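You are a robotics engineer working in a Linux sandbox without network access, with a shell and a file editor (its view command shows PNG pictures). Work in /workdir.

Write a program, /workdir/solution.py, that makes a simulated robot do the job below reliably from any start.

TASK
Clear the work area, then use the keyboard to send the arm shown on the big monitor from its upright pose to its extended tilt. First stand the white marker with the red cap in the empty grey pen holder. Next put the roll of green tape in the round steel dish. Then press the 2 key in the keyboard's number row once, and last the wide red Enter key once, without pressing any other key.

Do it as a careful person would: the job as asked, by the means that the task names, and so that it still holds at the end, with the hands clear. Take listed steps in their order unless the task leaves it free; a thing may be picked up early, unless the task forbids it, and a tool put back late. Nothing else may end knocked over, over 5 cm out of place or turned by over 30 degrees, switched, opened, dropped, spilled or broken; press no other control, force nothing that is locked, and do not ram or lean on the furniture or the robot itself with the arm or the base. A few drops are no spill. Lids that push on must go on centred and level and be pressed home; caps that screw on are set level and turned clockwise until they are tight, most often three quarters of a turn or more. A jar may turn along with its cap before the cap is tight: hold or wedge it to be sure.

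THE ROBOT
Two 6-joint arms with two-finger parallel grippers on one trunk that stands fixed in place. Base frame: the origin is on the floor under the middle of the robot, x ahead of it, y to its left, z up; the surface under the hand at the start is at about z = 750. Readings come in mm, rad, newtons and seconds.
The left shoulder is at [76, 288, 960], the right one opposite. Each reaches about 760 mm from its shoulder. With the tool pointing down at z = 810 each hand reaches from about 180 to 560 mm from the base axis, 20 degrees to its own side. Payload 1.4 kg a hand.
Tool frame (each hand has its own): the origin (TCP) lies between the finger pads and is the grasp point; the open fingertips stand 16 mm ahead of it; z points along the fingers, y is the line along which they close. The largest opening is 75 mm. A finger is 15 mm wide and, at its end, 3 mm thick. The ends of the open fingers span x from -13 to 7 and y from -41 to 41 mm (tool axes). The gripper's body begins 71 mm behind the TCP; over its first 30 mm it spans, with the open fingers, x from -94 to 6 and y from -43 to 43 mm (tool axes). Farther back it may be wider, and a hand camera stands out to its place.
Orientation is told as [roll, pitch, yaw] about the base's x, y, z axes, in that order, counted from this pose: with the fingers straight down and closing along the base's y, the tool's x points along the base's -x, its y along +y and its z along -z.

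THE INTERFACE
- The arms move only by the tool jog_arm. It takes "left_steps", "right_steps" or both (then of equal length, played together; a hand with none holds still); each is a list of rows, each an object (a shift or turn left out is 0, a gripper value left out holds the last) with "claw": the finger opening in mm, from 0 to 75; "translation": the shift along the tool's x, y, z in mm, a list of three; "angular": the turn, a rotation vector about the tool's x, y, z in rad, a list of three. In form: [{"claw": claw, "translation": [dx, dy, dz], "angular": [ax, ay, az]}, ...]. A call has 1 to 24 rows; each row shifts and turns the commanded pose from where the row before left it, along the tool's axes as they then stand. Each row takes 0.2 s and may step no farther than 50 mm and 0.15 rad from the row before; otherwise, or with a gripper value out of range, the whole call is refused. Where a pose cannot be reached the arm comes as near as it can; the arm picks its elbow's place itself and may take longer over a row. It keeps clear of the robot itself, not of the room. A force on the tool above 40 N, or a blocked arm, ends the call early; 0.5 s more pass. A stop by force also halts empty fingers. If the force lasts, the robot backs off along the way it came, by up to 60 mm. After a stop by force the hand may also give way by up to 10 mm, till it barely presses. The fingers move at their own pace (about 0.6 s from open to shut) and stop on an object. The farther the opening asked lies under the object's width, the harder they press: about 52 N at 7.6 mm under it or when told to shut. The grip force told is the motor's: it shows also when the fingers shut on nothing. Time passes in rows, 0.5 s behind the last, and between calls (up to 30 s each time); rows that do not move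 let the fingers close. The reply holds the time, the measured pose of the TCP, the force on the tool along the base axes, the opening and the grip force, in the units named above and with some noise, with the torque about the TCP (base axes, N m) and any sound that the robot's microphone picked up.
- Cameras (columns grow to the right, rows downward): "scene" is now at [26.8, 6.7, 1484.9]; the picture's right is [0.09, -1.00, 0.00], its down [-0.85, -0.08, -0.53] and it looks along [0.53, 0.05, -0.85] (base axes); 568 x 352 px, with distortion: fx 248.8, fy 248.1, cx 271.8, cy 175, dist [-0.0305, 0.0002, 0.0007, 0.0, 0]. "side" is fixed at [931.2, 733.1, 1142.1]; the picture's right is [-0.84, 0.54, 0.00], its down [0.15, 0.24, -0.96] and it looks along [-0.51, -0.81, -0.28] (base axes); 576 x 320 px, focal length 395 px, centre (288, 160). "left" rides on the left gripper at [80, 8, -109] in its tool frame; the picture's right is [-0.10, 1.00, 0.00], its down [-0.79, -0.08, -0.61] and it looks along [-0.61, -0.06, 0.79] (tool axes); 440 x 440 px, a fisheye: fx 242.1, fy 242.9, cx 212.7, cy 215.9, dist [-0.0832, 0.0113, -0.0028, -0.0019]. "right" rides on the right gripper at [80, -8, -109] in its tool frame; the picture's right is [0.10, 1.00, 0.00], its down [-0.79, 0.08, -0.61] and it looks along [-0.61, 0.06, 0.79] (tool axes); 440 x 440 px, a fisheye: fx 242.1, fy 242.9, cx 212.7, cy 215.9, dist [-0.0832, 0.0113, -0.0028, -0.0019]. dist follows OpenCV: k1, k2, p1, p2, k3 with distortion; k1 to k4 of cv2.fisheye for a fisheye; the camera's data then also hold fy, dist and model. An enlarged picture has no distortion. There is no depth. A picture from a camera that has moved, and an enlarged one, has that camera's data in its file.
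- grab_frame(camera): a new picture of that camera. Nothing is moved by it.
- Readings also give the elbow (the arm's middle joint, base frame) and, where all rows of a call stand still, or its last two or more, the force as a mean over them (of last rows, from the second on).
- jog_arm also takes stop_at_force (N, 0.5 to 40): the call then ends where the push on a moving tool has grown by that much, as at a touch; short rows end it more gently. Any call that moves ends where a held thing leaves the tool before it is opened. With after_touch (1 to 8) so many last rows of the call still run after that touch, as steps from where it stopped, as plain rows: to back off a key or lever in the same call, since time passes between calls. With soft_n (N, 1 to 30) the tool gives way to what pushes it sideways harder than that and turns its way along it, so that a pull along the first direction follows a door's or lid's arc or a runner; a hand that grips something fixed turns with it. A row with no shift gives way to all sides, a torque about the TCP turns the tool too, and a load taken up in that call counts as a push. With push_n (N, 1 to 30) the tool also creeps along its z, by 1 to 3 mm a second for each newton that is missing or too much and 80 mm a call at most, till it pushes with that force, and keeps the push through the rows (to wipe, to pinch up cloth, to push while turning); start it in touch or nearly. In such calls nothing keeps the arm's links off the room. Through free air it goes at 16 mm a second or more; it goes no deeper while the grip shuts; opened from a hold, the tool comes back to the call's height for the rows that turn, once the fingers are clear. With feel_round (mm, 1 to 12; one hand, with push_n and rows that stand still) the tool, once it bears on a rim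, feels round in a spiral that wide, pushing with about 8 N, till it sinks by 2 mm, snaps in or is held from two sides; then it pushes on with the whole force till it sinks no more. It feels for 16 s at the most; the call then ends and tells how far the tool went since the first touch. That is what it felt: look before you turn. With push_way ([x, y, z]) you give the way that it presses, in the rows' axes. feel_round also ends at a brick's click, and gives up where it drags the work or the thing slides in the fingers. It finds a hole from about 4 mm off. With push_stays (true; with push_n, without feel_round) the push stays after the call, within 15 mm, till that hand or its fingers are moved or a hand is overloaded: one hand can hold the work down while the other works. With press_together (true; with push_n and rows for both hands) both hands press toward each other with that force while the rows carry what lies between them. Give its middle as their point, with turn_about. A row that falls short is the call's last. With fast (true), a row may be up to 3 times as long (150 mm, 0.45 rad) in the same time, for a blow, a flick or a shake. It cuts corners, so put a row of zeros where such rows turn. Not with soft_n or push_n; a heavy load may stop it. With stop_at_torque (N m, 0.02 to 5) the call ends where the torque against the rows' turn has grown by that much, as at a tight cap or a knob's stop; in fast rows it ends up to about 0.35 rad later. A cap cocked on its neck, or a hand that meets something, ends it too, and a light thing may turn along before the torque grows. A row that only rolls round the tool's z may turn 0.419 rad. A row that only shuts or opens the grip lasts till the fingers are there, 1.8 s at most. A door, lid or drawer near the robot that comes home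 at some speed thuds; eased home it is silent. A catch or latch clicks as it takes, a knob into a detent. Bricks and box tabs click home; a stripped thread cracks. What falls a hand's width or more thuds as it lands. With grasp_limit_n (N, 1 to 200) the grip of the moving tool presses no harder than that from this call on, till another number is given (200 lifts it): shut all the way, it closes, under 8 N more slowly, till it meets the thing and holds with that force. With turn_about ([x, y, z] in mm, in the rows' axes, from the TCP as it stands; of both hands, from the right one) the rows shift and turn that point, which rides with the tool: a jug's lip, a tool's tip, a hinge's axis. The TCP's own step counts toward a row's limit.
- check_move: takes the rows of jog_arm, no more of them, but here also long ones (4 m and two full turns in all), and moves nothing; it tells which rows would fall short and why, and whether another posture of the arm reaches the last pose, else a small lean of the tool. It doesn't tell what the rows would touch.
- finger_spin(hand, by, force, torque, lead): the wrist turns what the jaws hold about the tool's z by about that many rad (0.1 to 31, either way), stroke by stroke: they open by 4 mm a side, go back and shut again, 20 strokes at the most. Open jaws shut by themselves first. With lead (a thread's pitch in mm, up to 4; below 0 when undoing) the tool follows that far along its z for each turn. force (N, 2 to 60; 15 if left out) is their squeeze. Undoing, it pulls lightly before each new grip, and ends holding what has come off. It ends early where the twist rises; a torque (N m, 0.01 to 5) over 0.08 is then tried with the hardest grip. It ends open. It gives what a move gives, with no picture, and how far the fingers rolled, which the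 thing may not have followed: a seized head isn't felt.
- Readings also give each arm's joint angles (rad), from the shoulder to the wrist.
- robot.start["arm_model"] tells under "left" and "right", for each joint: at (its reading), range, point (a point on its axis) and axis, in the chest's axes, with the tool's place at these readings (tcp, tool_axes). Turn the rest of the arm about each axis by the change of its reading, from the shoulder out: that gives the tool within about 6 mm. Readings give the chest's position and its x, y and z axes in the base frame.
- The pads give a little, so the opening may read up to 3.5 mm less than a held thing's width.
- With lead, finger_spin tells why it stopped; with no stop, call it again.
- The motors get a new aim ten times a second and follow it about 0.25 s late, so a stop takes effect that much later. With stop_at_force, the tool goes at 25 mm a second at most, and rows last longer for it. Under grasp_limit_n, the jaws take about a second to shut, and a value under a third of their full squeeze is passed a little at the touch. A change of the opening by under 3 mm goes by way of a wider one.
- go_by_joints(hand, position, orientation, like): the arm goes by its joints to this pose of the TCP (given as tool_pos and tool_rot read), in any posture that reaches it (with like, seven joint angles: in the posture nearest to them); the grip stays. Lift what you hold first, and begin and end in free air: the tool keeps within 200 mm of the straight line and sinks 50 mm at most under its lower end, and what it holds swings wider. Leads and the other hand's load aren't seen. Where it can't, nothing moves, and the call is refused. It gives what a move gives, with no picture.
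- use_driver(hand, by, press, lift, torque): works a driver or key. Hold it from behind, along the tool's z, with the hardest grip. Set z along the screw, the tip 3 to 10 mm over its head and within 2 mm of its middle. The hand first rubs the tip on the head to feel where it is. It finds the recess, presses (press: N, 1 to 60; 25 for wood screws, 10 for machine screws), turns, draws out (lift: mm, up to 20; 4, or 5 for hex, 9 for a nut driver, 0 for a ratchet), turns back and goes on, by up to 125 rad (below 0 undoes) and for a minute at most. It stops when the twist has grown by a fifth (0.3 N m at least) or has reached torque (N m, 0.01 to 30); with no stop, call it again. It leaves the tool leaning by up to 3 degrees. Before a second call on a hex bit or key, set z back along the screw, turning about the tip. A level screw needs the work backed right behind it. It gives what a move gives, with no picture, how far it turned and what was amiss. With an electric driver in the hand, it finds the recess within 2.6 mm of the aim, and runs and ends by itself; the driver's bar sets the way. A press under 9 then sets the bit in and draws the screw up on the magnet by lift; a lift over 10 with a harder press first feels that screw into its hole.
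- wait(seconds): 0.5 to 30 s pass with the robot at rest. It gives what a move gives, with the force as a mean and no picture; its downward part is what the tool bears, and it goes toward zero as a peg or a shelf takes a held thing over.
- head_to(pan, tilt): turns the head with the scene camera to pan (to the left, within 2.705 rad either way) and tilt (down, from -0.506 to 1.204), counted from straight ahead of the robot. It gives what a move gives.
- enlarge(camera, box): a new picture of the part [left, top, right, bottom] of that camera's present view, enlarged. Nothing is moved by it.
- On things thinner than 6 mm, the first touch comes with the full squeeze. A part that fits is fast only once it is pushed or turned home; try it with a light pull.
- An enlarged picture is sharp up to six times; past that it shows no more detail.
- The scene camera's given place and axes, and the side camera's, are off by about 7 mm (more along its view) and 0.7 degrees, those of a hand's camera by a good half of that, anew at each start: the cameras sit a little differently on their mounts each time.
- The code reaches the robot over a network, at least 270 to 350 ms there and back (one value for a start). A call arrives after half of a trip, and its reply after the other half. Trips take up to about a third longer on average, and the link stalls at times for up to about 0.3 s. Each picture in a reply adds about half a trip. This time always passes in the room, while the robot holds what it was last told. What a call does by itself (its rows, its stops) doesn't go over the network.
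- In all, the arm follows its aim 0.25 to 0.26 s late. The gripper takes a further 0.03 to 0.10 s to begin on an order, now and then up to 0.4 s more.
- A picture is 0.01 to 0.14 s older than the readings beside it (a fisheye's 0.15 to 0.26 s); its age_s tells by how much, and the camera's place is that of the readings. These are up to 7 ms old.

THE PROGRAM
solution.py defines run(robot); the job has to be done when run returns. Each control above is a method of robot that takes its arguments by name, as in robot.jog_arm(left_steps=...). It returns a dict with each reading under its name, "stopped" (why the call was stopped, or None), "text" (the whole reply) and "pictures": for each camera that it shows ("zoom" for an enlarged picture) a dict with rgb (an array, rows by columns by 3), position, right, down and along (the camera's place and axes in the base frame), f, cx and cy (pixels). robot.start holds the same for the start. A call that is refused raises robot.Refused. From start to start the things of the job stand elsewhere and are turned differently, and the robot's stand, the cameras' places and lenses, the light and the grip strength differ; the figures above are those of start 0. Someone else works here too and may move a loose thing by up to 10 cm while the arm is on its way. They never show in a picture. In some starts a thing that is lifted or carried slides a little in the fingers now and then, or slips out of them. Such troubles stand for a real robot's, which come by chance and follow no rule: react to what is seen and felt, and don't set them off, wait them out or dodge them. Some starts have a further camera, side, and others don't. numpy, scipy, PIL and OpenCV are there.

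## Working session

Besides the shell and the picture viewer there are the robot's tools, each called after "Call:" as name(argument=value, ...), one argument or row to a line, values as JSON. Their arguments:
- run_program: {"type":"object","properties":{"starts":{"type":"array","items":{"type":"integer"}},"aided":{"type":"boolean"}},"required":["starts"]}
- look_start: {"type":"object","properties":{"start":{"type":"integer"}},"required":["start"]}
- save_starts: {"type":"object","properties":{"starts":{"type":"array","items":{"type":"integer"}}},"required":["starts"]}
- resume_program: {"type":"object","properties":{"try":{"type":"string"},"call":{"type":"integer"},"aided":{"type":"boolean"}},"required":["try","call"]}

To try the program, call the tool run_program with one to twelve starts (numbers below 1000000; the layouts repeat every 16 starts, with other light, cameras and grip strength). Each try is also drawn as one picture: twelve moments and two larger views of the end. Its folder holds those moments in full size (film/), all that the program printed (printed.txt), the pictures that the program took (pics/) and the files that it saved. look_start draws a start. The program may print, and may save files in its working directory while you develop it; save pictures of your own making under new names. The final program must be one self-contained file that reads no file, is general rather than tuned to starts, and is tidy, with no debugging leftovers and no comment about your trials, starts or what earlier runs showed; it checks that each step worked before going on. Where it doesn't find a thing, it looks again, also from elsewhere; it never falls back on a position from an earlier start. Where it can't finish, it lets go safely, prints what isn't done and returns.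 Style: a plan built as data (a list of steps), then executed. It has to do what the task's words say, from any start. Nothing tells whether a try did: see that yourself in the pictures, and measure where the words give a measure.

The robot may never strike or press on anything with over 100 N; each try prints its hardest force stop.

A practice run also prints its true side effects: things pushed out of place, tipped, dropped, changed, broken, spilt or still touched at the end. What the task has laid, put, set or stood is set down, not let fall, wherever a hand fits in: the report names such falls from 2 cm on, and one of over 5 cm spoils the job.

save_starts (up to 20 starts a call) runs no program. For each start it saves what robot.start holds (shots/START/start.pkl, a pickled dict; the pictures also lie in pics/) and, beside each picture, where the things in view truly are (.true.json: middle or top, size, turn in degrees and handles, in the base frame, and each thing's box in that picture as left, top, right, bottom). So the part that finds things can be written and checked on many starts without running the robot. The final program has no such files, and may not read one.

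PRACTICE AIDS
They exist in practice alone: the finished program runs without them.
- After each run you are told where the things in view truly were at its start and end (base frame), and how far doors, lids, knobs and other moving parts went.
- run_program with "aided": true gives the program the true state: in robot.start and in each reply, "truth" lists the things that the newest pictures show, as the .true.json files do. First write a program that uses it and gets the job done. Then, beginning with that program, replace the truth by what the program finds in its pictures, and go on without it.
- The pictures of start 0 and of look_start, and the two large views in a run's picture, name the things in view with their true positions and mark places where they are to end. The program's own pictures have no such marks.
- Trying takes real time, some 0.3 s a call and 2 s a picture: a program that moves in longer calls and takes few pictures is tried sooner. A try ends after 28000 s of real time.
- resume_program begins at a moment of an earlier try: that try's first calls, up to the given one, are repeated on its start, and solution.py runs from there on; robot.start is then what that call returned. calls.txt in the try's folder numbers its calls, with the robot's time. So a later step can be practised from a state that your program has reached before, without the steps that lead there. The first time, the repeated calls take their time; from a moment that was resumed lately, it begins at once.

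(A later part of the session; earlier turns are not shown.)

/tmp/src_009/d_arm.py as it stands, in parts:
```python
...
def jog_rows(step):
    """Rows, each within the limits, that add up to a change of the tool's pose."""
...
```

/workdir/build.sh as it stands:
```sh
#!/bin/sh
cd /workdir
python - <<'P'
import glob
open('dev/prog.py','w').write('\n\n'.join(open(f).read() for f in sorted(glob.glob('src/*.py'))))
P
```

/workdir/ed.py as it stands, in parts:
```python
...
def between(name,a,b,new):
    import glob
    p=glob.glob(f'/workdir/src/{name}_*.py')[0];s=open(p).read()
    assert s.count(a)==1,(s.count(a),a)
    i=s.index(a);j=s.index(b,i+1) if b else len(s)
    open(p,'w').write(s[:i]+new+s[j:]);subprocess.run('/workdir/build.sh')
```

```bash
cd /workdir; grep -n "rotation_vector" src/*.py | cut -c1-170; python - <<'E'
from ed import *
between('d','def jog_rows(step):','@dataclass\nclass Load','')
E
sed -n 1,14p src/d_arm.py; cat ed.py
```

```text
src/a_geometry.py:67:def rotation_vector(pose):
src/d_arm.py:9:    whole = np.r_[step[:3, 3], rotation_vector(step)]
src/d_arm.py:12:    return [{"translation": part[:3, 3].tolist(), "angular": rotation_vector(part).tolist()}
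src/d_arm.py:142:        run = np.r_[0, np.cumsum(np.maximum(norm(steps[:, :3, 3]), 290 * norm(rotation_vector(steps))) + 1e-9)]
src/d_arm.py:170:        path = self.solve(self.tool @ nudge(np.linspace(0, np.r_[step[:3, 3], rotation_vector(step)], 12)))
# ---------------------------------------------------------------- moving an arm

FRICTION_LAG = np.array([3, 12, 6, 5.5, 6, 4.5]) / 1000  # how far each joint stops short of its aim
REST_POSTURES = np.array([[1.0, 0.13, 1.6, 1.4, 0, 0], [-0.1, 0.55, 1.0, 1.4, 0, 0]])  # aside, and ahead


@dataclass
class Load:
    """A thing in a hand."""
    handling: "Handling"
    grip: np.ndarray      # the tool's pose in the thing's frame
    taken_at: np.ndarray  # the tool's pose when the fingers shut


import subprocess
def sub(name,*pairs):
    import glob
    p=glob.glob(f'/workdir/src/{name}_*.py')[0];s=open(p).read()
    for a,b in zip(pairs[::2],pairs[1::2]):
        assert s.count(a)==1,(s.count(a),a)
        s=s.replace(a,b)
    open(p,'w').write(s);subprocess.run('/workdir/build.sh')
def between(name,a,b,new):
    import glob
    p=glob.glob(f'/workdir/src/{name}_*.py')[0];s=open(p).read()
    assert s.count(a)==1,(s.count(a),a)
    i=s.index(a);j=s.index(b,i+1) if b else len(s)
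    open(p,'w').write(s[:i]+new+s[j:]);subprocess.run('/workdir/build.sh')
```

```bash
cd /workdir && wc -l src/*.py && cat src/d_arm.py
```

```text
  195 src/a_geometry.py
  546 src/b_vision.py
  136 src/c_world.py
  212 src/d_arm.py
  230 src/e_eyes.py
  452 src/f_job.py
 1771 total
# ---------------------------------------------------------------- moving an arm

FRICTION_LAG = np.array([3, 12, 6, 5.5, 6, 4.5]) / 1000  # how far each joint stops short of its aim
REST_POSTURES = np.array([[1.0, 0.13, 1.6, 1.4, 0, 0], [-0.1, 0.55, 1.0, 1.4, 0, 0]])  # aside, and ahead


@dataclass
class Load:
    """A thing in a hand."""
    handling: "Handling"
    grip: np.ndarray      # the tool's pose in the thing's frame
    taken_at: np.ndarray  # the tool's pose when the fingers shut


class Arm:
    """One arm. Its joints are as the motors read them; its tool poses are those believed true."""

    def __init__(self, world, side):
        self.world, self.side = world, side
        self.aim, self.aim_exact = self.read_pose(), False
        self.mount = inverse(self.aim) @ stated_pose(world.readings["pictures"][side])
        self.rests = REST_POSTURES * [SIDES[side], 1, 1, 1, 1, 1]
        self.lag = FRICTION_LAG.copy()
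        self.load = None

    def reading(self, name):
        return self.world.readings[f"{self.side}_{name}"]

    def read_pose(self):
        rotation = Rotation.from_euler("xyz", self.reading("tool_rot")).as_rotvec()
        return shift(self.reading("tool_pos")) @ turn(rotation) @ TOOL_DOWN

    @property
    def joints(self):
        return solve_joints(self.side, self.read_pose())

    @property
    def opening(self):
        return self.reading("grip_width")

    @property
    def tool(self):
        return self.links(self.joints)[-1]

    def offsets(self, state):
        return state[self.side, "joints"] + state[self.side, "play"]

    def links(self, joints, state=None):
        state = state or self.world.belief.state
        return [shift(state[self.side, "root"]) @ link for link in link_poses(self.side, joints + self.offsets(state))]

    def solve(self, tools):
        state = self.world.belief.state
        return solve_joints(self.side, shift(-state[self.side, "root"]) @ tools) - self.offsets(state)

    def gaps(self, joints, opening, spared=None, load=None):
        """The balls of the arm and its load at lists of joints: their middles, radii and free room."""
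        links = self.links(joints)
        parts = body_parts(self.side, opening)
        if load:
            shape = load.handling.shape
            parts["load"] = 6, np.c_[carry(inverse(load.grip), shape[:, :3]), shape[:, 3]]
        placed = {name: carry(links[index], rows[:, :3]) for name, (index, rows) in parts.items()}
        other_root = arm_root(self.side) * [1, -1, 1]
        gaps = []
        for name, middles in placed.items():
            gap = np.minimum(self.world.clearance(middles, spared),
                             segment_distance(middles, other_root - 60 * Z, other_root + 260 * Z) - 90)
            if name in ("finger", "thumb", "camera", "load"):
                for link in ("upper arm", "forearm"):
                    gap = np.minimum(gap, segment_distance(middles, placed[link][:, :1], placed[link][:, -1:]) - 50)
            gaps.append(gap)
        radii = np.concatenate([rows[:, 3] for _, rows in parts.values()])
        return np.concatenate(list(placed.values()), 1), radii, np.concatenate(gaps, 1) - radii

    def hiding(self, joints, sight):
        """How much the arm blocks a line of sight at lists of joints, from 0 to 1."""
        middles, radii, _ = self.gaps(joints, self.opening)
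        return ramp((segment_distance(middles, *sight) - radii).min(1), 35, -15)

    def awkwardness(self, tools, opening, spared=None, least_margin=2.0):
        """What speaks against each tool pose: joints near their limits and tight room."""
        joints = self.solve(tools)
        room = joint_room(joints)
        costs = np.full(room.shape[:-1], np.inf)
        reached = room.min(-1) > 0
        if reached.any():
            middles, radii, gaps = self.gaps(joints[reached], opening, spared)
            from_pads = norm((carry(inverse(tools[reached]), middles) - PINCH) * [1, 0, 1])
            margins = np.maximum(least_margin, np.minimum(0.2 * from_pads, 30))
            free = np.minimum((gaps / margins).min(1), 1)
            costs[reached] = np.exp(-room[reached] / 0.15).sum(1) + np.where(free > 0.3, 6 * (1 - free) ** 2, np.inf)
        return costs

    def path_costs(self, paths):
        """The lengths of paths, and what speaks against them."""
        flat = paths.reshape(-1, 6)
        middles, radii, gaps = self.gaps(flat, self.opening, load=self.load)
        gap = gaps.min(1).reshape(len(paths), -1)
        height = (middles[..., 2] - radii - DESK_Z).min(1).reshape(gap.shape)
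        room = joint_room(paths).min(2)
        tight = ramp(gap, 35, -35) ** 2 * 4 + ramp(height, 65, 0) ** 2
        if self.load:
            places = (self.links(paths)[-1] @ inverse(self.load.grip))[..., :3, 3]
            stray = segment_distance(places, places[0, 0], places[0, -1] + Z)
            over_keys = ramp(self.world.beside_keyboard(places), self.load.handling.thing.size, 0)
            tight += (np.maximum(stray - 30, 0) / 100) ** 2 + 0.5 * over_keys
        length = norm(np.diff(paths, axis=1) * [1, 1, 1, 0.5, 0.5, 0.3]).sum(1)
        blocked = np.maximum(min(12, *gap[0, [0, -1]] - 3) - gap.min(1), 0) + 100 * np.maximum(
            min(0, room[0, 0]) - room.min(1), 0)
        return length * (1 + 8 * tight.mean(1)) + 10 * blocked, blocked > 0

    def route(self, goal):
        """A smooth path of joints to the goal, bent round what is in the way."""
        share = np.linspace(0, 1, 25)[:, None]
        bows = np.hstack([np.sin(np.pi * share), np.sin(2 * np.pi * share) / 2, np.sin(3 * np.pi * share) / 4])
        path = self.joints + share * (goal - self.joints)
        size = min(1.0, norm(goal - self.joints))
        for round_, spread in enumerate([0.25, 0.15, 0.08, 0.05] + [0.5, 0.3, 0.15, 0.08] * 3):
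            bends = self.world.random.normal(0, spread * size, (60, 3, 6))
            bends[0] = 0
            paths = path + bows @ bends
            costs, blocked = self.path_costs(paths)
            path = paths[costs.argmin()]
            if round_ % 4 == 3 and not blocked[costs.argmin()]:
                return path
        raise Setback(f"the {self.side} arm finds no free way")

    def timed(self, path, stride):
        """The path in steps of one row, which begin and end gently."""
        poses = forward(self.side, path)
        steps = inverse(poses[:-1]) @ poses[1:]
        run = np.r_[0, np.cumsum(np.maximum(norm(steps[:, :3, 3]), 290 * norm(rotation_vector(steps))) + 1e-9)]
        count = int(run[-1] / stride) + 3
        pace = np.minimum(np.minimum(np.arange(count) + 1, count - np.arange(count)), 3)
        marks = np.cumsum(pace) / pace.sum() * run[-1]
        return np.transpose([np.interp(marks, run, angles) for angles in path.T])

    def jog(self, rows):
        for first in range(0, len(rows), 24):
            reply = self.world.call("jog_arm", **{f"{self.side}_steps": rows[first:first + 24]})
            if reply["stopped"]:
                self.aim, self.aim_exact = self.read_pose(), False
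                raise Setback(f"the {self.side} arm stopped: {reply['stopped']}")

    def follow(self, path):
        """Leads the joints along a path, aiming ahead by as much as friction holds them back."""
        start = self.joints
        ways = np.tanh(np.diff(path, axis=0, prepend=[start]) / 2e-4)
        aims = path + self.lag * ways
        poses = np.concatenate([[self.aim], forward(self.side, aims)])
        self.aim = poses[-1]
        self.jog([row for step in inverse(poses[:-1]) @ poses[1:] for row in jog_rows(step)])
        slid = (np.abs(ways[-1]) > 0.9) & ((self.joints - start) * ways[-1] > 0.003)
        felt = np.clip((aims[-1] - self.joints) * np.sign(ways[-1]), 0.3 * FRICTION_LAG, 2.2 * FRICTION_LAG)
        self.lag += 0.4 * (felt - self.lag) * slid

    def line(self, tool, stride=12):
        """A timed path on which the tool goes straight to a pose."""
        step = inverse(self.tool) @ tool
        path = self.solve(self.tool @ nudge(np.linspace(0, np.r_[step[:3, 3], rotation_vector(step)], 12)))
        if joint_room(path[1:]).min() < min(-0.04, joint_room(self.joints).min()):
            raise Setback(f"the {self.side} arm cannot go straight there")
        return self.timed(path, stride)

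    def miss(self, tool):
        """Where the pinch is, counted from where the pose would have it."""
        return carry(self.tool, PINCH) - carry(tool, PINCH)

    def slide(self, tool, tolerance=np.inf, stride=12):
        """Goes straight to a pose, and corrects what is left beyond the tolerance."""
        self.follow(self.line(tool, stride))
        for _ in range(3):
            if norm(self.miss(tool)) > tolerance:
                self.follow(self.line(tool))

    def travel(self, goal):
        """Brings the joints to a goal through free air."""
        if joint_room(goal).min() < -0.04:
            raise Setback(f"the {self.side} arm does not reach there")
        if np.abs(goal - self.joints).max() > 0.025:
            self.follow(self.timed(self.route(goal), 38))

    def go(self, tool):
        self.travel(self.solve(tool))

    def rise(self):
        """Lifts the hand clear of the desk, and makes sure where the motors aim."""
        height = np.clip(DESK_Z + 200 - self.tool[2, 3], 0, 70)
        inward = unit(arm_root(self.side) - self.tool[:3, 3]) * [1, 1, 0]
        for offset in (Z, Z + 0.3 * inward, Z - 0.3 * inward, 0.5 * Z):
            raised = shift(offset * height) @ self.tool
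            if height > 5 and joint_room(self.solve(raised)).min() > -0.02:
                self.slide(raised, stride=25)
                break
        if not self.aim_exact:
            self.aim = self.read_pose()
            self.world.call("go_by_joints", hand=self.side, position=self.reading("tool_pos"),
                            orientation=self.reading("tool_rot"), like=self.reading("joint angles"))
            self.aim_exact = True

    def rest(self, posture=0):
        if np.abs(self.rests[posture] - self.joints).max() > 0.1 or not self.aim_exact:
            self.rise()
            self.travel(self.rests[posture])

    def rest_clear_of(self, sight):
        self.rest((self.hiding(self.rests, sight) + [0, 0.2]).argmin())

    def set_fingers(self, opening):
        if abs(opening - self.opening) > 2:
            self.jog([{"claw": float(opening)}])
```

```bash
cd /workdir && cat src/a_geometry.py && cat ed.py build.sh
```

```text
"""Stand the marker in the pen holder, put the tape in the dish, then press 2 and Enter.

The arms' readings are degrees off, so each arm is calibrated on the spot: its camera
reads the keyboard's legends and sees its own fingertips, and a Kalman filter holds the
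errors of joints and cameras together with the places of the things. Grips and paths are
chosen against a collision model, and every step is checked in a picture.

Lengths are in mm, angles in rad, and poses are 4x4 matrices in the base frame.
"""
from dataclasses import dataclass
from functools import partial
from typing import Callable, NamedTuple

import cv2
import numpy as np
from scipy.optimize import least_squares
from scipy.spatial.transform import Rotation

DESK_Z = 750.0
ORIGIN, X, Y, Z = np.eye(4, 3, -1)
TOOL_DOWN = np.diag([-1.0, 1.0, -1.0, 1.0])


class Setback(Exception):
    """An attempt went wrong; the step may be tried again."""


# ---------------------------------------------------------------- geometry

def norm(v):
    return np.linalg.norm(v, axis=-1)


def unit(v):
    return v / (norm(v)[..., None] + 1e-12)


def vectors(x, y, z):
    return np.stack(np.broadcast_arrays(x, y, z), -1).astype(float)


def shift(offset):
    """The pose, or poses, of a pure translation."""
    pose = np.tile(np.eye(4), np.shape(offset)[:-1] + (1, 1))
    pose[..., :3, 3] = offset
    return pose


def turn(axis, angle=1.0):
    """The pose, or poses, of a turn by the rotation vector axis * angle."""
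    vector = np.asarray(angle, float)[..., None] * axis
    pose = shift(np.zeros_like(vector))
    matrices = Rotation.from_rotvec(vector.reshape(-1, 3)).as_matrix()
    pose[..., :3, :3] = matrices.reshape(vector.shape + (3,))
    return pose


def nudge(x):
    """The pose of a shift x[:3] and a rotation vector x[3:]."""
    return shift(x[..., :3]) @ turn(x[..., 3:])


def inverse(pose):
    return np.linalg.inv(pose)


def rotation_vector(pose):
    return Rotation.from_matrix(pose[..., :3, :3]).as_rotvec()


def carry(pose, points):
    """Points moved by a pose, or a list of points moved by each of several poses."""
    origin = pose[..., :3, 3]
    moved = np.asarray(points, float) @ np.swapaxes(pose[..., :3, :3], -1, -2)
    return moved + (origin if pose.ndim == 2 else origin[..., None, :])


def heading(pose):
    return np.arctan2(pose[1, 0], pose[0, 0])


def full_turn(count):
    return np.arange(count) * 2 * np.pi / count


def circle(radius, z, count=36):
    return vectors(radius * np.cos(full_turn(count)), radius * np.sin(full_turn(count)), z)


def grid(xs, ys, zs):
    return np.stack(np.meshgrid(xs, ys, zs), -1).reshape(-1, 3).astype(float)


def box_distance(points, low, high):
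    beyond = np.maximum(np.subtract(low, points), np.subtract(points, high))
    return norm(np.maximum(beyond, 0)) + np.minimum(beyond.max(-1), 0)


def ring_distance(points, radii, heights):
    return box_distance(np.stack([norm(points[..., :2]), points[..., 2]], -1), *zip(radii, heights))


def segment_distance(points, start, end):
    along = end - start
    share = ((points - start) * along).sum(-1) / (along * along).sum(-1)
    return norm(points - start - np.clip(share, 0, 1)[..., None] * along)


# ---------------------------------------------------------------- the robot's body

SIDES = {"left": 1, "right": -1}
JOINT_PLACES = np.array([(0, 0, 0), (20, 0, 0), (0, 0, 264), (-60, 0, 245), (0, 0, 74), (0, 0, 0)])
JOINT_AXES = np.array([Z, Y, Y, Y, X, Z])
WRIST_TO_TCP = np.array([44.0, 0.0, 166.3])
JOINT_LOW = np.array([-2.4, -0.9, 0.58, -1.48, -1.42, -2.0])
JOINT_HIGH = np.array([2.4, 1.9, 2.8, 1.48, 1.42, 2.0])
SHELF = (-85, -435, 795), (168, 435, 862)
NECK = np.array([[-40.0, 0.0, 0.0], [-40.0, 0.0, 1500.0]])
WIDE_OPEN = 75.0
FINGERTIPS = grid(7, [-WIDE_OPEN / 2, WIDE_OPEN / 2], 14)
PINCH = np.array([0.0, 0.0, 9.5])  # the point between the pads at which things are held


def arm_root(side):
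    return np.array([60.0, 300.0 * SIDES[side], 960.0])


def link_poses(side, joints):
    """The poses of an arm's six links and, last, of its tool."""
    poses = [shift(arm_root(side))]
    for i in range(6):
        poses.append(poses[-1] @ shift(JOINT_PLACES[i]) @ turn(JOINT_AXES[i], joints[..., i]))
    return poses[1:] + [poses[-1] @ shift(WRIST_TO_TCP)]


def forward(side, joints):
    return link_poses(side, joints)[-1]


def solve_joints(side, tool):
    """Elbow-up joint angles for tool poses; NaN where they lie out of reach."""
    wrist = (tool @ shift(-WRIST_TO_TCP))[..., :3, 3] - arm_root(side)
    swing = np.arctan2(wrist[..., 1], wrist[..., 0])
    in_plane = turn(Z, -swing) @ tool
    yaw = -np.arcsin(np.clip(in_plane[..., 1, 2], -1, 1))
    pitch = np.arctan2(in_plane[..., 0, 2], in_plane[..., 2, 2]) % (2 * np.pi)
    rest = turn(X, -yaw) @ turn(Y, -pitch) @ in_plane
    roll = np.arctan2(rest[..., 1, 0], rest[..., 0, 0])
    offset, upper, fore, last = norm(JOINT_PLACES[1:5])
    out = norm(wrist[..., :2]) - offset - last * np.sin(pitch)
    up = wrist[..., 2] - last * np.cos(pitch)
    cosine = (out ** 2 + up ** 2 - upper ** 2 - fore ** 2) / (2 * upper * fore)
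    bend = np.arccos(np.where(np.abs(cosine) <= 1, cosine, np.nan))
    shoulder = np.arctan2(out, up) - np.arctan2(fore * np.sin(bend), upper + fore * cosine)
    elbow = bend - np.arctan2(JOINT_PLACES[3, 0], JOINT_PLACES[3, 2])
    return np.stack([swing, shoulder, elbow, pitch - shoulder - elbow, yaw, roll], -1)


def joint_room(joints):
    """How far each joint is from its nearer limit; negative where out of reach."""
    return np.nan_to_num(np.minimum(joints - JOINT_LOW, JOINT_HIGH - joints), nan=-1.0)


def balls(centres, radius):
    centres = np.reshape(centres, (-1, 3))
    return np.c_[centres, np.full(len(centres), float(radius))]


def ball_surfaces(rows):
    directions = unit(grid([-1, 0, 1], [-1, 0, 1], [-1, 0, 1]))
    return (rows[:, None, :3] + rows[:, None, 3:] * directions).reshape(-1, 3)


def pointing(place, facing, tilt=0.0, point=PINCH):
    """Tool poses with a point at a place, the fingers tilted from straight down toward a heading."""
    return shift(place) @ turn(Z, facing) @ turn(-Y, tilt) @ TOOL_DOWN @ shift(-point)


def body_parts(side, opening):
    """The arm as groups of balls: name -> (index into link_poses, rows of x, y, z, radius)."""
    finger = [(14.5, -5.5, 1.5), (6, -12, 2.5), (-4, -20, 3.5), (-14, -26, 6),
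              (-28, -34, 9.5), (-46, -52, 13.5), (-62, -83, 13.5)]
    parts = {name: (6, np.vstack([balls(grid(np.linspace(back, 7 - r, 3), sign * (opening / 2 + r), z), r)
                                  for z, back, r in finger]))
             for name, sign in (("finger", 1), ("thumb", -1))}
    lens = np.array([88, 9 * SIDES[side], -120])
    return {**parts,
            "camera": (6, np.vstack([balls(lens, 18), balls(lens * [(0.25, 0.25, 1), (0.6, 0.6, 1)], 10)])),
            "palm": (6, balls(grid([-78, -44, -10], [-27, 0, 27], -76), 19)),
            "motor": (6, np.vstack([balls(grid(-44, 0, [-110, -140, -170]), 33), balls([-84, 0, -100], 18)])),
            "wrist": (3, balls([(-66, 0, 74), (-20, 0, 20)], 47)),
            "forearm": (2, balls(grid(-55, 0, np.linspace(45, 245, 5)), 42)),
            "upper arm": (1, balls(grid(0, 0, np.linspace(0, 264, 6)), 48))}


import subprocess
def sub(name,*pairs):
    import glob
    p=glob.glob(f'/workdir/src/{name}_*.py')[0];s=open(p).read()
    for a,b in zip(pairs[::2],pairs[1::2]):
        assert s.count(a)==1,(s.count(a),a)
        s=s.replace(a,b)
    open(p,'w').write(s);subprocess.run('/workdir/build.sh')
def between(name,a,b,new):
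    import glob
    p=glob.glob(f'/workdir/src/{name}_*.py')[0];s=open(p).read()
    assert s.count(a)==1,(s.count(a),a)
    i=s.index(a);j=s.index(b,i+1) if b else len(s)
    open(p,'w').write(s[:i]+new+s[j:]);subprocess.run('/workdir/build.sh')
#!/bin/sh
cd /workdir
python - <<'P'
import glob
open('dev/prog.py','w').write('\n\n'.join(open(f).read() for f in sorted(glob.glob('src/*.py'))))
P
```

```bash
cd /workdir && cat src/f_job.py
```

```text
# ---------------------------------------------------------------- how the things are handled

HOVER = 50.0            # how high above a grip the hand stops to look
SET_DOWN_GAP = 2.0      # how far above its bed a thing is let go
KEY_CORNER = np.array([7.0, 0.0, 16.0])  # the edge of the shut fingers that presses a key
KEY_HOVER = 8.0         # how high above a key the fingers stop for a last look
KEY_STROKE = 5.5        # how far below a key's top they are sent
EXTENDED_LEAN = np.radians(28)  # beyond this the arm on the monitor counts as tilted


def grip_at(x, facing, tilt, height):
    """A tool pose in a thing's frame, as low as the fingertips may go over the surface under it."""
    reach = KEY_CORNER[0] * abs(np.sin(tilt)) + (KEY_CORNER[2] - PINCH[2]) * np.cos(tilt)
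    return pointing([x, 0, max(0, reach + 2 - height)], facing, tilt)


def marker_grips():
    """Grips near either end, with their costs; the end that is held comes to stand uppermost."""
    return [(grip_at(44 * end, facing, np.radians(tilt), MARKER.height), 1.2 * (end < 0) + (max(tilt - 30, 0) / 12) ** 2)
            for end in (1, 0, -1) for facing in (0, np.pi) for tilt in (-24, -16, -8, 0, 10, 20, 30, 38, 46)]


def tape_grips():
    return [(grip_at(-4 * (tilt > 40), 0, np.radians(tilt), TAPE.height), (tilt / 50) ** 2)
            for tilt in (0, 10, 20, 27, 33, 38, 43, 48, 52, 55)]


def marker_approaches(grip):
    """Tool poses that lead to a grip, with their costs; fingers set askew turn the marker into line."""
    skew, held = np.radians([0, -12, 12, -24, 24, -36, 36, -45, 45])[:, None], carry(grip, PINCH) * X
    return shift(held) @ turn(Z, skew) @ turn(X, [0, -0.08, 0.08]) @ shift(-held) @ grip, 6 * np.abs(skew)


def tape_approaches(grip):
    return turn(Z, full_turn(72)) @ grip, 0.0


def marker_berths(grip):
    """Poses of the marker standing in the holder, in the holder's frame, with their costs."""
    lean = np.radians([0, -4, 4, -8, 8])[:, None]
    upright = shift(Z * (MARKER_HALF - 45)) @ turn(-Y, np.copysign(np.pi / 2, grip[0, 3]))
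    pivot = Z * (45 + HOLDER_WALL + 2 * SET_DOWN_GAP - HOLDER.height)
    return shift(pivot) @ turn(Z, full_turn(72)) @ turn(Y, lean) @ upright, (lean / 0.1) ** 2


def tape_berths(grip):
    """Poses of the tape on the dish's floor, in the dish's frame, with their costs."""
    lean = np.radians([0, 5, 10, 15, 20, -5, -10])[:, None]
    aside = np.array([0, -8, -16, -22, 8, 16])[:, None, None]
    z = SET_DOWN_GAP - DISH_DEPTH + TAPE_HALF * np.cos(lean) + TAPE_RADIUS * np.abs(np.sin(lean))
    squared = turn(Z, np.arctan2(grip[0, 1], grip[1, 1]))
    poses = turn(Z, full_turn(72)) @ shift(vectors(aside, 0, z)) @ turn(Y, lean) @ squared
    return poses, (lean / 0.25) ** 2 + (aside / 22) ** 2


@dataclass(frozen=True, eq=False)
class Handling:
    """How a thing is taken and put into its container."""
    thing: Thing
    container: Thing
    shape: np.ndarray     # the thing as balls
    width: float          # between the fingers
    opening: float        # of the fingers around it
    grips: list           # tool poses in the thing's frame, with their costs
    approaches: Callable  # the tool poses at the resting thing that give a grip, with their costs
    berths: Callable      # its poses in the container for a grip, with their costs
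    descent: float        # from over the container's rim down to the berth
    retreat: tuple        # afterwards: how far back along the fingers, and how far up
    evidence: np.ndarray  # points of the container's frame, of which some then have the thing's colour


MARKER_IN_HOLDER = Handling(
    MARKER, HOLDER, balls(grid(np.linspace(-58.5, 58.5, 9), 0, 0), 9), 2 * MARKER_RADIUS, 46.0, marker_grips(),
    marker_approaches, marker_berths, 108.0, (45, 10),
    grid(np.arange(-42, 43, 3), np.arange(-39, 40, 3), np.arange(70, 92, 3)))
TAPE_IN_DISH = Handling(
    TAPE, DISH, balls(circle(22, 0, 10), 10), 2 * TAPE_RADIUS, WIDE_OPEN, tape_grips(),
    tape_approaches, tape_berths, 48.0, (10, 55),
    np.vstack([circle(radius, z) for radius in range(10, 60, 4) for z in (-18, -14, -10)]))


def above(tool, height=HOVER):
    """A pose on the way down to a grip."""
    return shift(height * Z) @ tool @ shift(-0.15 * height * Z)


def resting_stances(arm, handling, grip, poses):
    """For each pose of the resting thing, the best tool pose for this grip and its cost."""
    approaches, costs = handling.approaches(grip)
    tools = poses[:, None] @ approaches.reshape(-1, 4, 4)
    costs = np.broadcast_to(costs, approaches.shape[:-2]).ravel() + arm.awkwardness(tools, handling.opening, handling.thing)
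    usable = np.isfinite(costs)
    if usable.any():
        costs[usable] += 0.3 * arm.awkwardness(above(tools[usable]), handling.opening, handling.thing)
    return tools[np.arange(len(poses)), costs.argmin(1)], costs.min(1)


def berth_stance(arm, handling, grip, sight):
    """The best tool pose for letting go in the container with this grip, and its cost."""
    berths, costs = handling.berths(grip)
    tools = arm.world.pose(handling.container) @ berths @ grip
    costs = costs + arm.awkwardness(tools, handling.opening, handling.thing)
    usable = np.isfinite(costs)
    if usable.any():
        hovers = shift(handling.descent * Z) @ tools[usable]
        for poses in (hovers, retreated(handling, tools[usable])):
            costs[usable] += 0.6 * arm.awkwardness(poses, handling.opening, handling.thing)
        costs[usable] += arm.hiding(np.nan_to_num(arm.solve(hovers)), sight)
    return tools[np.unravel_index(costs.argmin(), costs.shape)], costs.min()


def retreated(handling, tool):
    back, up = handling.retreat
    return shift(up * Z) @ tool @ shift(-back * Z)


# ---------------------------------------------------------------- the work

class Worker:
    """The actions and checks of which the plan is made."""

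    def __init__(self, robot):
        self.world = World(robot)
        self.arms = [Arm(self.world, side) for side in SIDES]
        self.eyes = Eyes(self.world, {arm.side: arm for arm in self.arms})
        self.calibrated = []
        self.tried_stances = []  # at the keys
        self.strokes = []        # the legends of the keys that were aimed at ...
        self.clicks = []         # ... and of those that were heard to click

    def survey(self):
        self.eyes.find_keyboard()
        for thing in THINGS:
            self.eyes.find(thing)
        for arm in self.arms:
            if arm not in self.calibrated:
                self.eyes.calibrate(self.alone(arm))
                self.calibrated.append(arm)

    def is_ready(self):
        return len(self.calibrated) == len(self.arms)

    def berth(self, arm, handling, grip):
        return berth_stance(arm, handling, grip, self.eyes.sight(self.world.place(handling.container)))

    def berth_costs(self, arm, handling):
        return np.array([cost + self.berth(arm, handling, grip)[1] for grip, cost in handling.grips])

    @staticmethod
    def resting_costs(arm, handling, poses):
        return np.array([resting_stances(arm, handling, grip, poses)[1] for grip, _ in handling.grips])

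    def bare_places(self, thing):
        """Poses in which the thing could lie on the bare desk near its place."""
        middle = np.append(self.world.place(thing)[:2], DESK_Z)
        view = self.eyes.look("scene", middle, 300)
        places = middle + grid(np.arange(-210, 211, 30), np.arange(-210, 211, 30), 0)
        patches = places[:, None] + np.vstack([circle(radius, 0) for radius in np.arange(5, thing.size + 35, 6)])
        logs = view.sample(view.logs, patches)
        wood = (is_wood(logs) > 0.5) & view.shows(patches)
        if wood.any():
            wood &= np.abs(logs - np.median(logs[wood], 0)).max(-1) < 0.45
        places = places[wood.mean(1) > 0.99] + Z * thing.height
        places = places[np.argsort(norm(places - middle))[:40]]
        return (shift(places)[:, None] @ turn(Z, thing.headings[::4])).reshape(-1, 4, 4)

    def choose_way(self, handling):
        """The arm that takes the thing, what each grip costs it later, and a stopover if one is needed."""
        now = self.world.pose(handling.thing)[None]
        taking = np.array([self.resting_costs(arm, handling, now) for arm in self.arms])
        putting = np.array([self.berth_costs(arm, handling) for arm in self.arms])[..., None]
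        direct = (taking + putting).min((1, 2))
        if np.isfinite(direct.min()):
            return self.arms[direct.argmin()], putting[direct.argmin(), :, 0], None
        stopovers = self.bare_places(handling.thing)
        if len(stopovers):
            there = np.array([self.resting_costs(arm, handling, stopovers) for arm in self.arms])
            costs = (taking + there).min(1) + (there + putting).min((0, 1)) + norm((stopovers - now)[:, :3, 3]) / 200
            if np.isfinite(costs.min()):
                index, stop = np.unravel_index(costs.argmin(), costs.shape)
                return self.arms[index], there[index, :, stop], stopovers[stop]
        raise Setback(f"no arm can bring the {handling.thing.name} into the {handling.container.name}")

    def put(self, handling):
        for thing in (handling.container, handling.thing):
            self.eyes.find(thing)
        for thing in (handling.container, handling.thing):
            arm = self.nearest_arm(self.world.place(thing))
            self.eyes.peer(arm, self.world.place(thing))
            self.eyes.spot(arm.side, thing, radius=40)
        arm, later_costs, stopover = self.choose_way(handling)
        if stopover is not None:
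            self.take(arm, handling, later_costs)
            tools, costs = resting_stances(arm, handling, arm.load.grip, stopover[None])
            self.lay_down(arm, tools[0] if np.isfinite(costs[0]) else arm.load.taken_at)
            self.eyes.spot(arm.side, handling.thing, radius=40)
            arm, later_costs, stopover = self.choose_way(handling)
            if stopover is not None:
                raise Setback(f"the {handling.thing.name} still lies badly")
        self.take(arm, handling, later_costs)
        self.stow(arm)

    def nearest_arm(self, place):
        return self.alone(min(self.arms, key=lambda arm: norm(place - arm_root(arm.side))))

    def alone(self, arm):
        """Sends the other arm out of this one's way."""
        for other in self.arms:
            if other is not arm:
                other.rest()
        return arm

    def take(self, arm, handling, later_costs):
        """Lifts a thing by the grip that suits both its present place and the next."""
        thing, world = handling.thing, self.world
        self.alone(arm).set_fingers(handling.opening)
        for _ in range(5):
            pose = world.pose(thing)
            costs = self.resting_costs(arm, handling, pose[None])[:, 0] + later_costs
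            if np.isinf(costs.min()):
                raise Setback(f"the {thing.name} cannot be taken where it lies")
            grip = handling.grips[costs.argmin()][0]
            approach = inverse(pose) @ resting_stances(arm, handling, grip, pose[None])[0][0]
            if self.close_in(arm, thing, approach):
                break
        else:
            raise Setback(f"the {thing.name} does not stay in its place")
        tool = world.pose(thing) @ approach
        arm.slide(tool, tolerance=2.5, stride=8)
        arm.set_fingers(0)
        if abs(arm.opening - handling.width) > 7:
            arm.set_fingers(handling.opening)
            raise Setback(f"the fingers missed the {thing.name}")
        arm.load = Load(handling, grip @ inverse(tool) @ arm.tool, arm.tool)
        del world.headings[thing]
        arm.slide(above(tool))
        self.eyes.spot_load(arm)

    def close_in(self, arm, thing, approach):
        """Nears a thing in stages, looking at each; tells whether it still lies as planned."""
        planned = self.world.pose(thing) @ approach

        def lies_as_planned():
            if not (self.eyes.spot(arm.side, thing, radius=25) or self.eyes.spot(arm.side, thing)
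                    or self.eyes.spot("scene", thing)):
                raise Setback(f"the {thing.name} is gone from its place")
            tool = self.world.pose(thing) @ approach
            return np.abs(arm.solve(tool) - arm.solve(planned)).max() < 0.15 and norm((tool - planned)[:3, 3]) < 10

        arm.go(above(planned))
        if not lies_as_planned():
            return False
        arm.slide(above(self.world.pose(thing) @ approach, 22), tolerance=2)
        if lies_as_planned():
            return True
        arm.slide(above(planned))
        return False

    def let_go(self, arm, away):
        arm.set_fingers(arm.load.handling.opening)
        arm.load = None
        arm.slide(away)

    def lay_down(self, arm, tool):
        thing, pose = arm.load.handling.thing, tool @ inverse(arm.load.grip)
        arm.go(above(tool))
        attempt(arm.slide, shift(SET_DOWN_GAP * Z) @ tool, 3)
        self.world.note_laid(thing, pose)
        self.let_go(arm, above(tool))

    def stow(self, arm):
        """Sets the load down in its container."""
        handling = arm.load.handling
        thing, container = handling.thing, handling.container
        for _ in range(8):
            tool, cost = self.berth(arm, handling, arm.load.grip)
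            if np.isinf(cost):
                raise Setback(f"the {container.name} is out of reach with this grip")
            berth = shift(-self.world.place(container)) @ tool @ inverse(arm.load.grip)
            if self.lower(arm, berth):
                self.let_go(arm, retreated(handling, arm.tool))
                self.world.holder_filled |= container is HOLDER
                return
        raise Setback(f"the {thing.name} could not be lined up with the {container.name}")

    def lower(self, arm, berth):
        """Brings the load to a berth in stages, looking at each; tells whether it stayed in line."""
        handling = arm.load.handling
        container, descent = handling.container, handling.descent

        def at(height):
            return shift(self.world.place(container) + height * Z) @ berth @ arm.load.grip

        def in_line(planned, tolerance):
            strayed = carry(planned - at(0), carry(inverse(arm.load.grip), handling.shape[:, :3]))
            room = joint_room(arm.solve(np.array([at(0), at(descent)])))
            return norm(strayed).max() < tolerance and room.min() > -0.03

        planned = at(0)
        arm.go(at(descent))
        if not self.eyes.spot_with_both(arm, container):
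            if not self.eyes.glance(arm, container):
                self.eyes.find(container)
            if in_line(planned, 8):
                arm.go(at(descent))
        if not in_line(planned, 8):
            return False
        if not self.eyes.spot_load(arm):
            raise Setback(f"it is not to be seen how the {handling.thing.name} sits in the fingers")
        if not in_line(planned, 10):
            return False
        planned = at(0)
        arm.slide(at(descent - 8), tolerance=2.5)
        arm.slide(at(descent - 28))
        self.eyes.spot_with_both(arm, container)
        self.eyes.spot_load(arm)
        if in_line(planned, 12):
            arm.slide(at(0), tolerance=4)
            if arm.miss(at(0))[2] < 10:
                return True
        arm.slide(shift(descent * Z) @ planned)
        return False

    def is_put(self, handling):
        """Whether the head and a hand see the thing's colour at the same points of the container."""
        self.eyes.find(handling.container)
        points = carry(self.world.pose(handling.container), handling.evidence)
        middle = points.mean(0)
        views = [self.eyes.look("scene", middle, 90)]
        arm = self.nearest_arm(middle)
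        self.eyes.peer(arm, middle)
        views.append(self.eyes.look(arm.side, middle, 80))
        coloured = [view.sample(handling.thing.colour(view.logs), points) > 0.5 for view in views]
        inside = np.all(coloured, 0).sum() >= 15
        if handling.container is HOLDER:
            self.world.holder_filled = inside
        return inside

    def choose_stance(self, legend):
        """An arm, and its tool's pose on a key in the keyboard's frame, unlike those tried before."""
        tilts = np.radians([25, 20, 30, 36, 42])[:, None]
        stances = shift(KEY_TOPS[legend]) @ turn(Z, full_turn(72)) @ pointing(-1.5 * X, 0.0, tilts, KEY_CORNER)
        tools = self.world.keyboard() @ stances
        costs = np.array([arm.awkwardness(shift(4 * Z) @ tools, 0) + arm.awkwardness(shift(40 * Z) @ tools, 0)
                          + 3 * ramp(legible_letters(shift(KEY_HOVER * Z) @ stances @ arm.mount), 14, 4)
                          for arm in self.arms]) + ((tilts - tilts[0]) / 0.25) ** 2
        for tried in self.tried_stances:
            costs += 2 * ramp(norm(((stances - tried) @ shift(-100 * Z))[..., :3, 3]), 30, 0)
        if np.isinf(costs.min()):
            raise Setback(f"the {legend} key is out of reach")
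        index, tilt, facing = np.unravel_index(costs.argmin(), costs.shape)
        self.tried_stances.append(stances[tilt, facing])
        return self.arms[index], stances[tilt, facing]

    def press(self, legend):
        """Presses a key with the edge of the shut fingers, unless it has clicked already."""
        def at(height):
            return shift(height * Z) @ self.world.keyboard() @ stance

        if legend in self.clicks:
            return
        self.eyes.find_keyboard()
        arm, stance = self.choose_stance(legend)
        self.alone(arm).rise()
        arm.set_fingers(0)
        arm.go(at(40))
        for height in (40, 20) + (KEY_HOVER,) * 6:
            arm.slide(at(height), stride=6)
            if not self.eyes.spot_keyboard(arm.side):
                raise Setback("the hand's camera does not make out the keys")
            if norm(arm.miss(at(KEY_HOVER)) * [1, 1, 0.7]) < 2:
                break
        else:
            raise Setback(f"the fingers do not come to rest over the {legend} key")
        depth = KEY_STROKE + 2 * self.strokes.count(legend)
        self.strokes.append(legend)
        heights = [*np.linspace(KEY_HOVER, -depth, 5)[1:], -depth - 0.4, 3, 12, 25, 40]
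        self.world.sounds.clear()
        attempt(arm.follow, arm.solve(np.array([at(height) for height in heights])))
        if any("click" in sound for sound in self.world.sounds):
            self.clicks.append(legend)

    def is_selected(self, legend):
        """Whether the key's button is lit on the monitor; where none is seen, whether the key clicked."""
        screen = self.eyes.read_monitor()
        return screen.button == int(legend) if screen and screen.button else legend in self.clicks

    def is_tilted(self, legend):
        """Whether the arm on the monitor has leant over; where it is not seen, whether the key clicked."""
        for _ in range(3):
            self.world.call("wait", seconds=2)
            screen = self.eyes.read_monitor()
            if screen and screen.lean > EXTENDED_LEAN:
                return True
        return not screen and legend in self.clicks

    def withdraw(self):
        """Puts back what a hand still holds, and takes both arms to their rest."""
        for arm in self.arms:
            if arm.load:
                self.world.call("wait", seconds=1)
                if arm.opening < arm.load.handling.width / 2:
                    arm.load = None
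            if arm.load:
                arm.rise()
                self.lay_down(arm, arm.load.taken_at)
            arm.rest()


@dataclass(frozen=True)
class Step:
    goal: str
    action: Callable
    check: Callable
    arguments: tuple = ()
    tries: int = 4


PLAN = [
    Step("find the things and calibrate the arms", Worker.survey, Worker.is_ready),
    Step("stand the marker in the pen holder", Worker.put, Worker.is_put, (MARKER_IN_HOLDER,), 6),
    Step("put the tape in the dish", Worker.put, Worker.is_put, (TAPE_IN_DISH,), 6),
    Step("press the 2 key", Worker.press, Worker.is_selected, ("2",)),
    Step("press the Enter key", Worker.press, Worker.is_tilted, ("Enter",)),
]


def attempt(action, *arguments):
    """The action's result, or None after a setback."""
    try:
        return action(*arguments)
    except Setback as setback:
        print(f"Setback: {setback}")
        return None


def try_step(worker, step):
    """Makes one try at a step, from and to empty hands at rest; tells whether its goal is met."""
    worker.withdraw()
    attempt(step.action, worker, *step.arguments)
    worker.withdraw()
    return step.check(worker, *step.arguments)


def run(robot):
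    worker = Worker(robot)
    for index, step in enumerate(PLAN):
        if not any(attempt(try_step, worker, step) for _ in range(step.tries)):
            print("Not done: " + "; ".join(left.goal for left in PLAN[index:]))
            break
        print(f"Done: {step.goal}")
    attempt(worker.withdraw)
```

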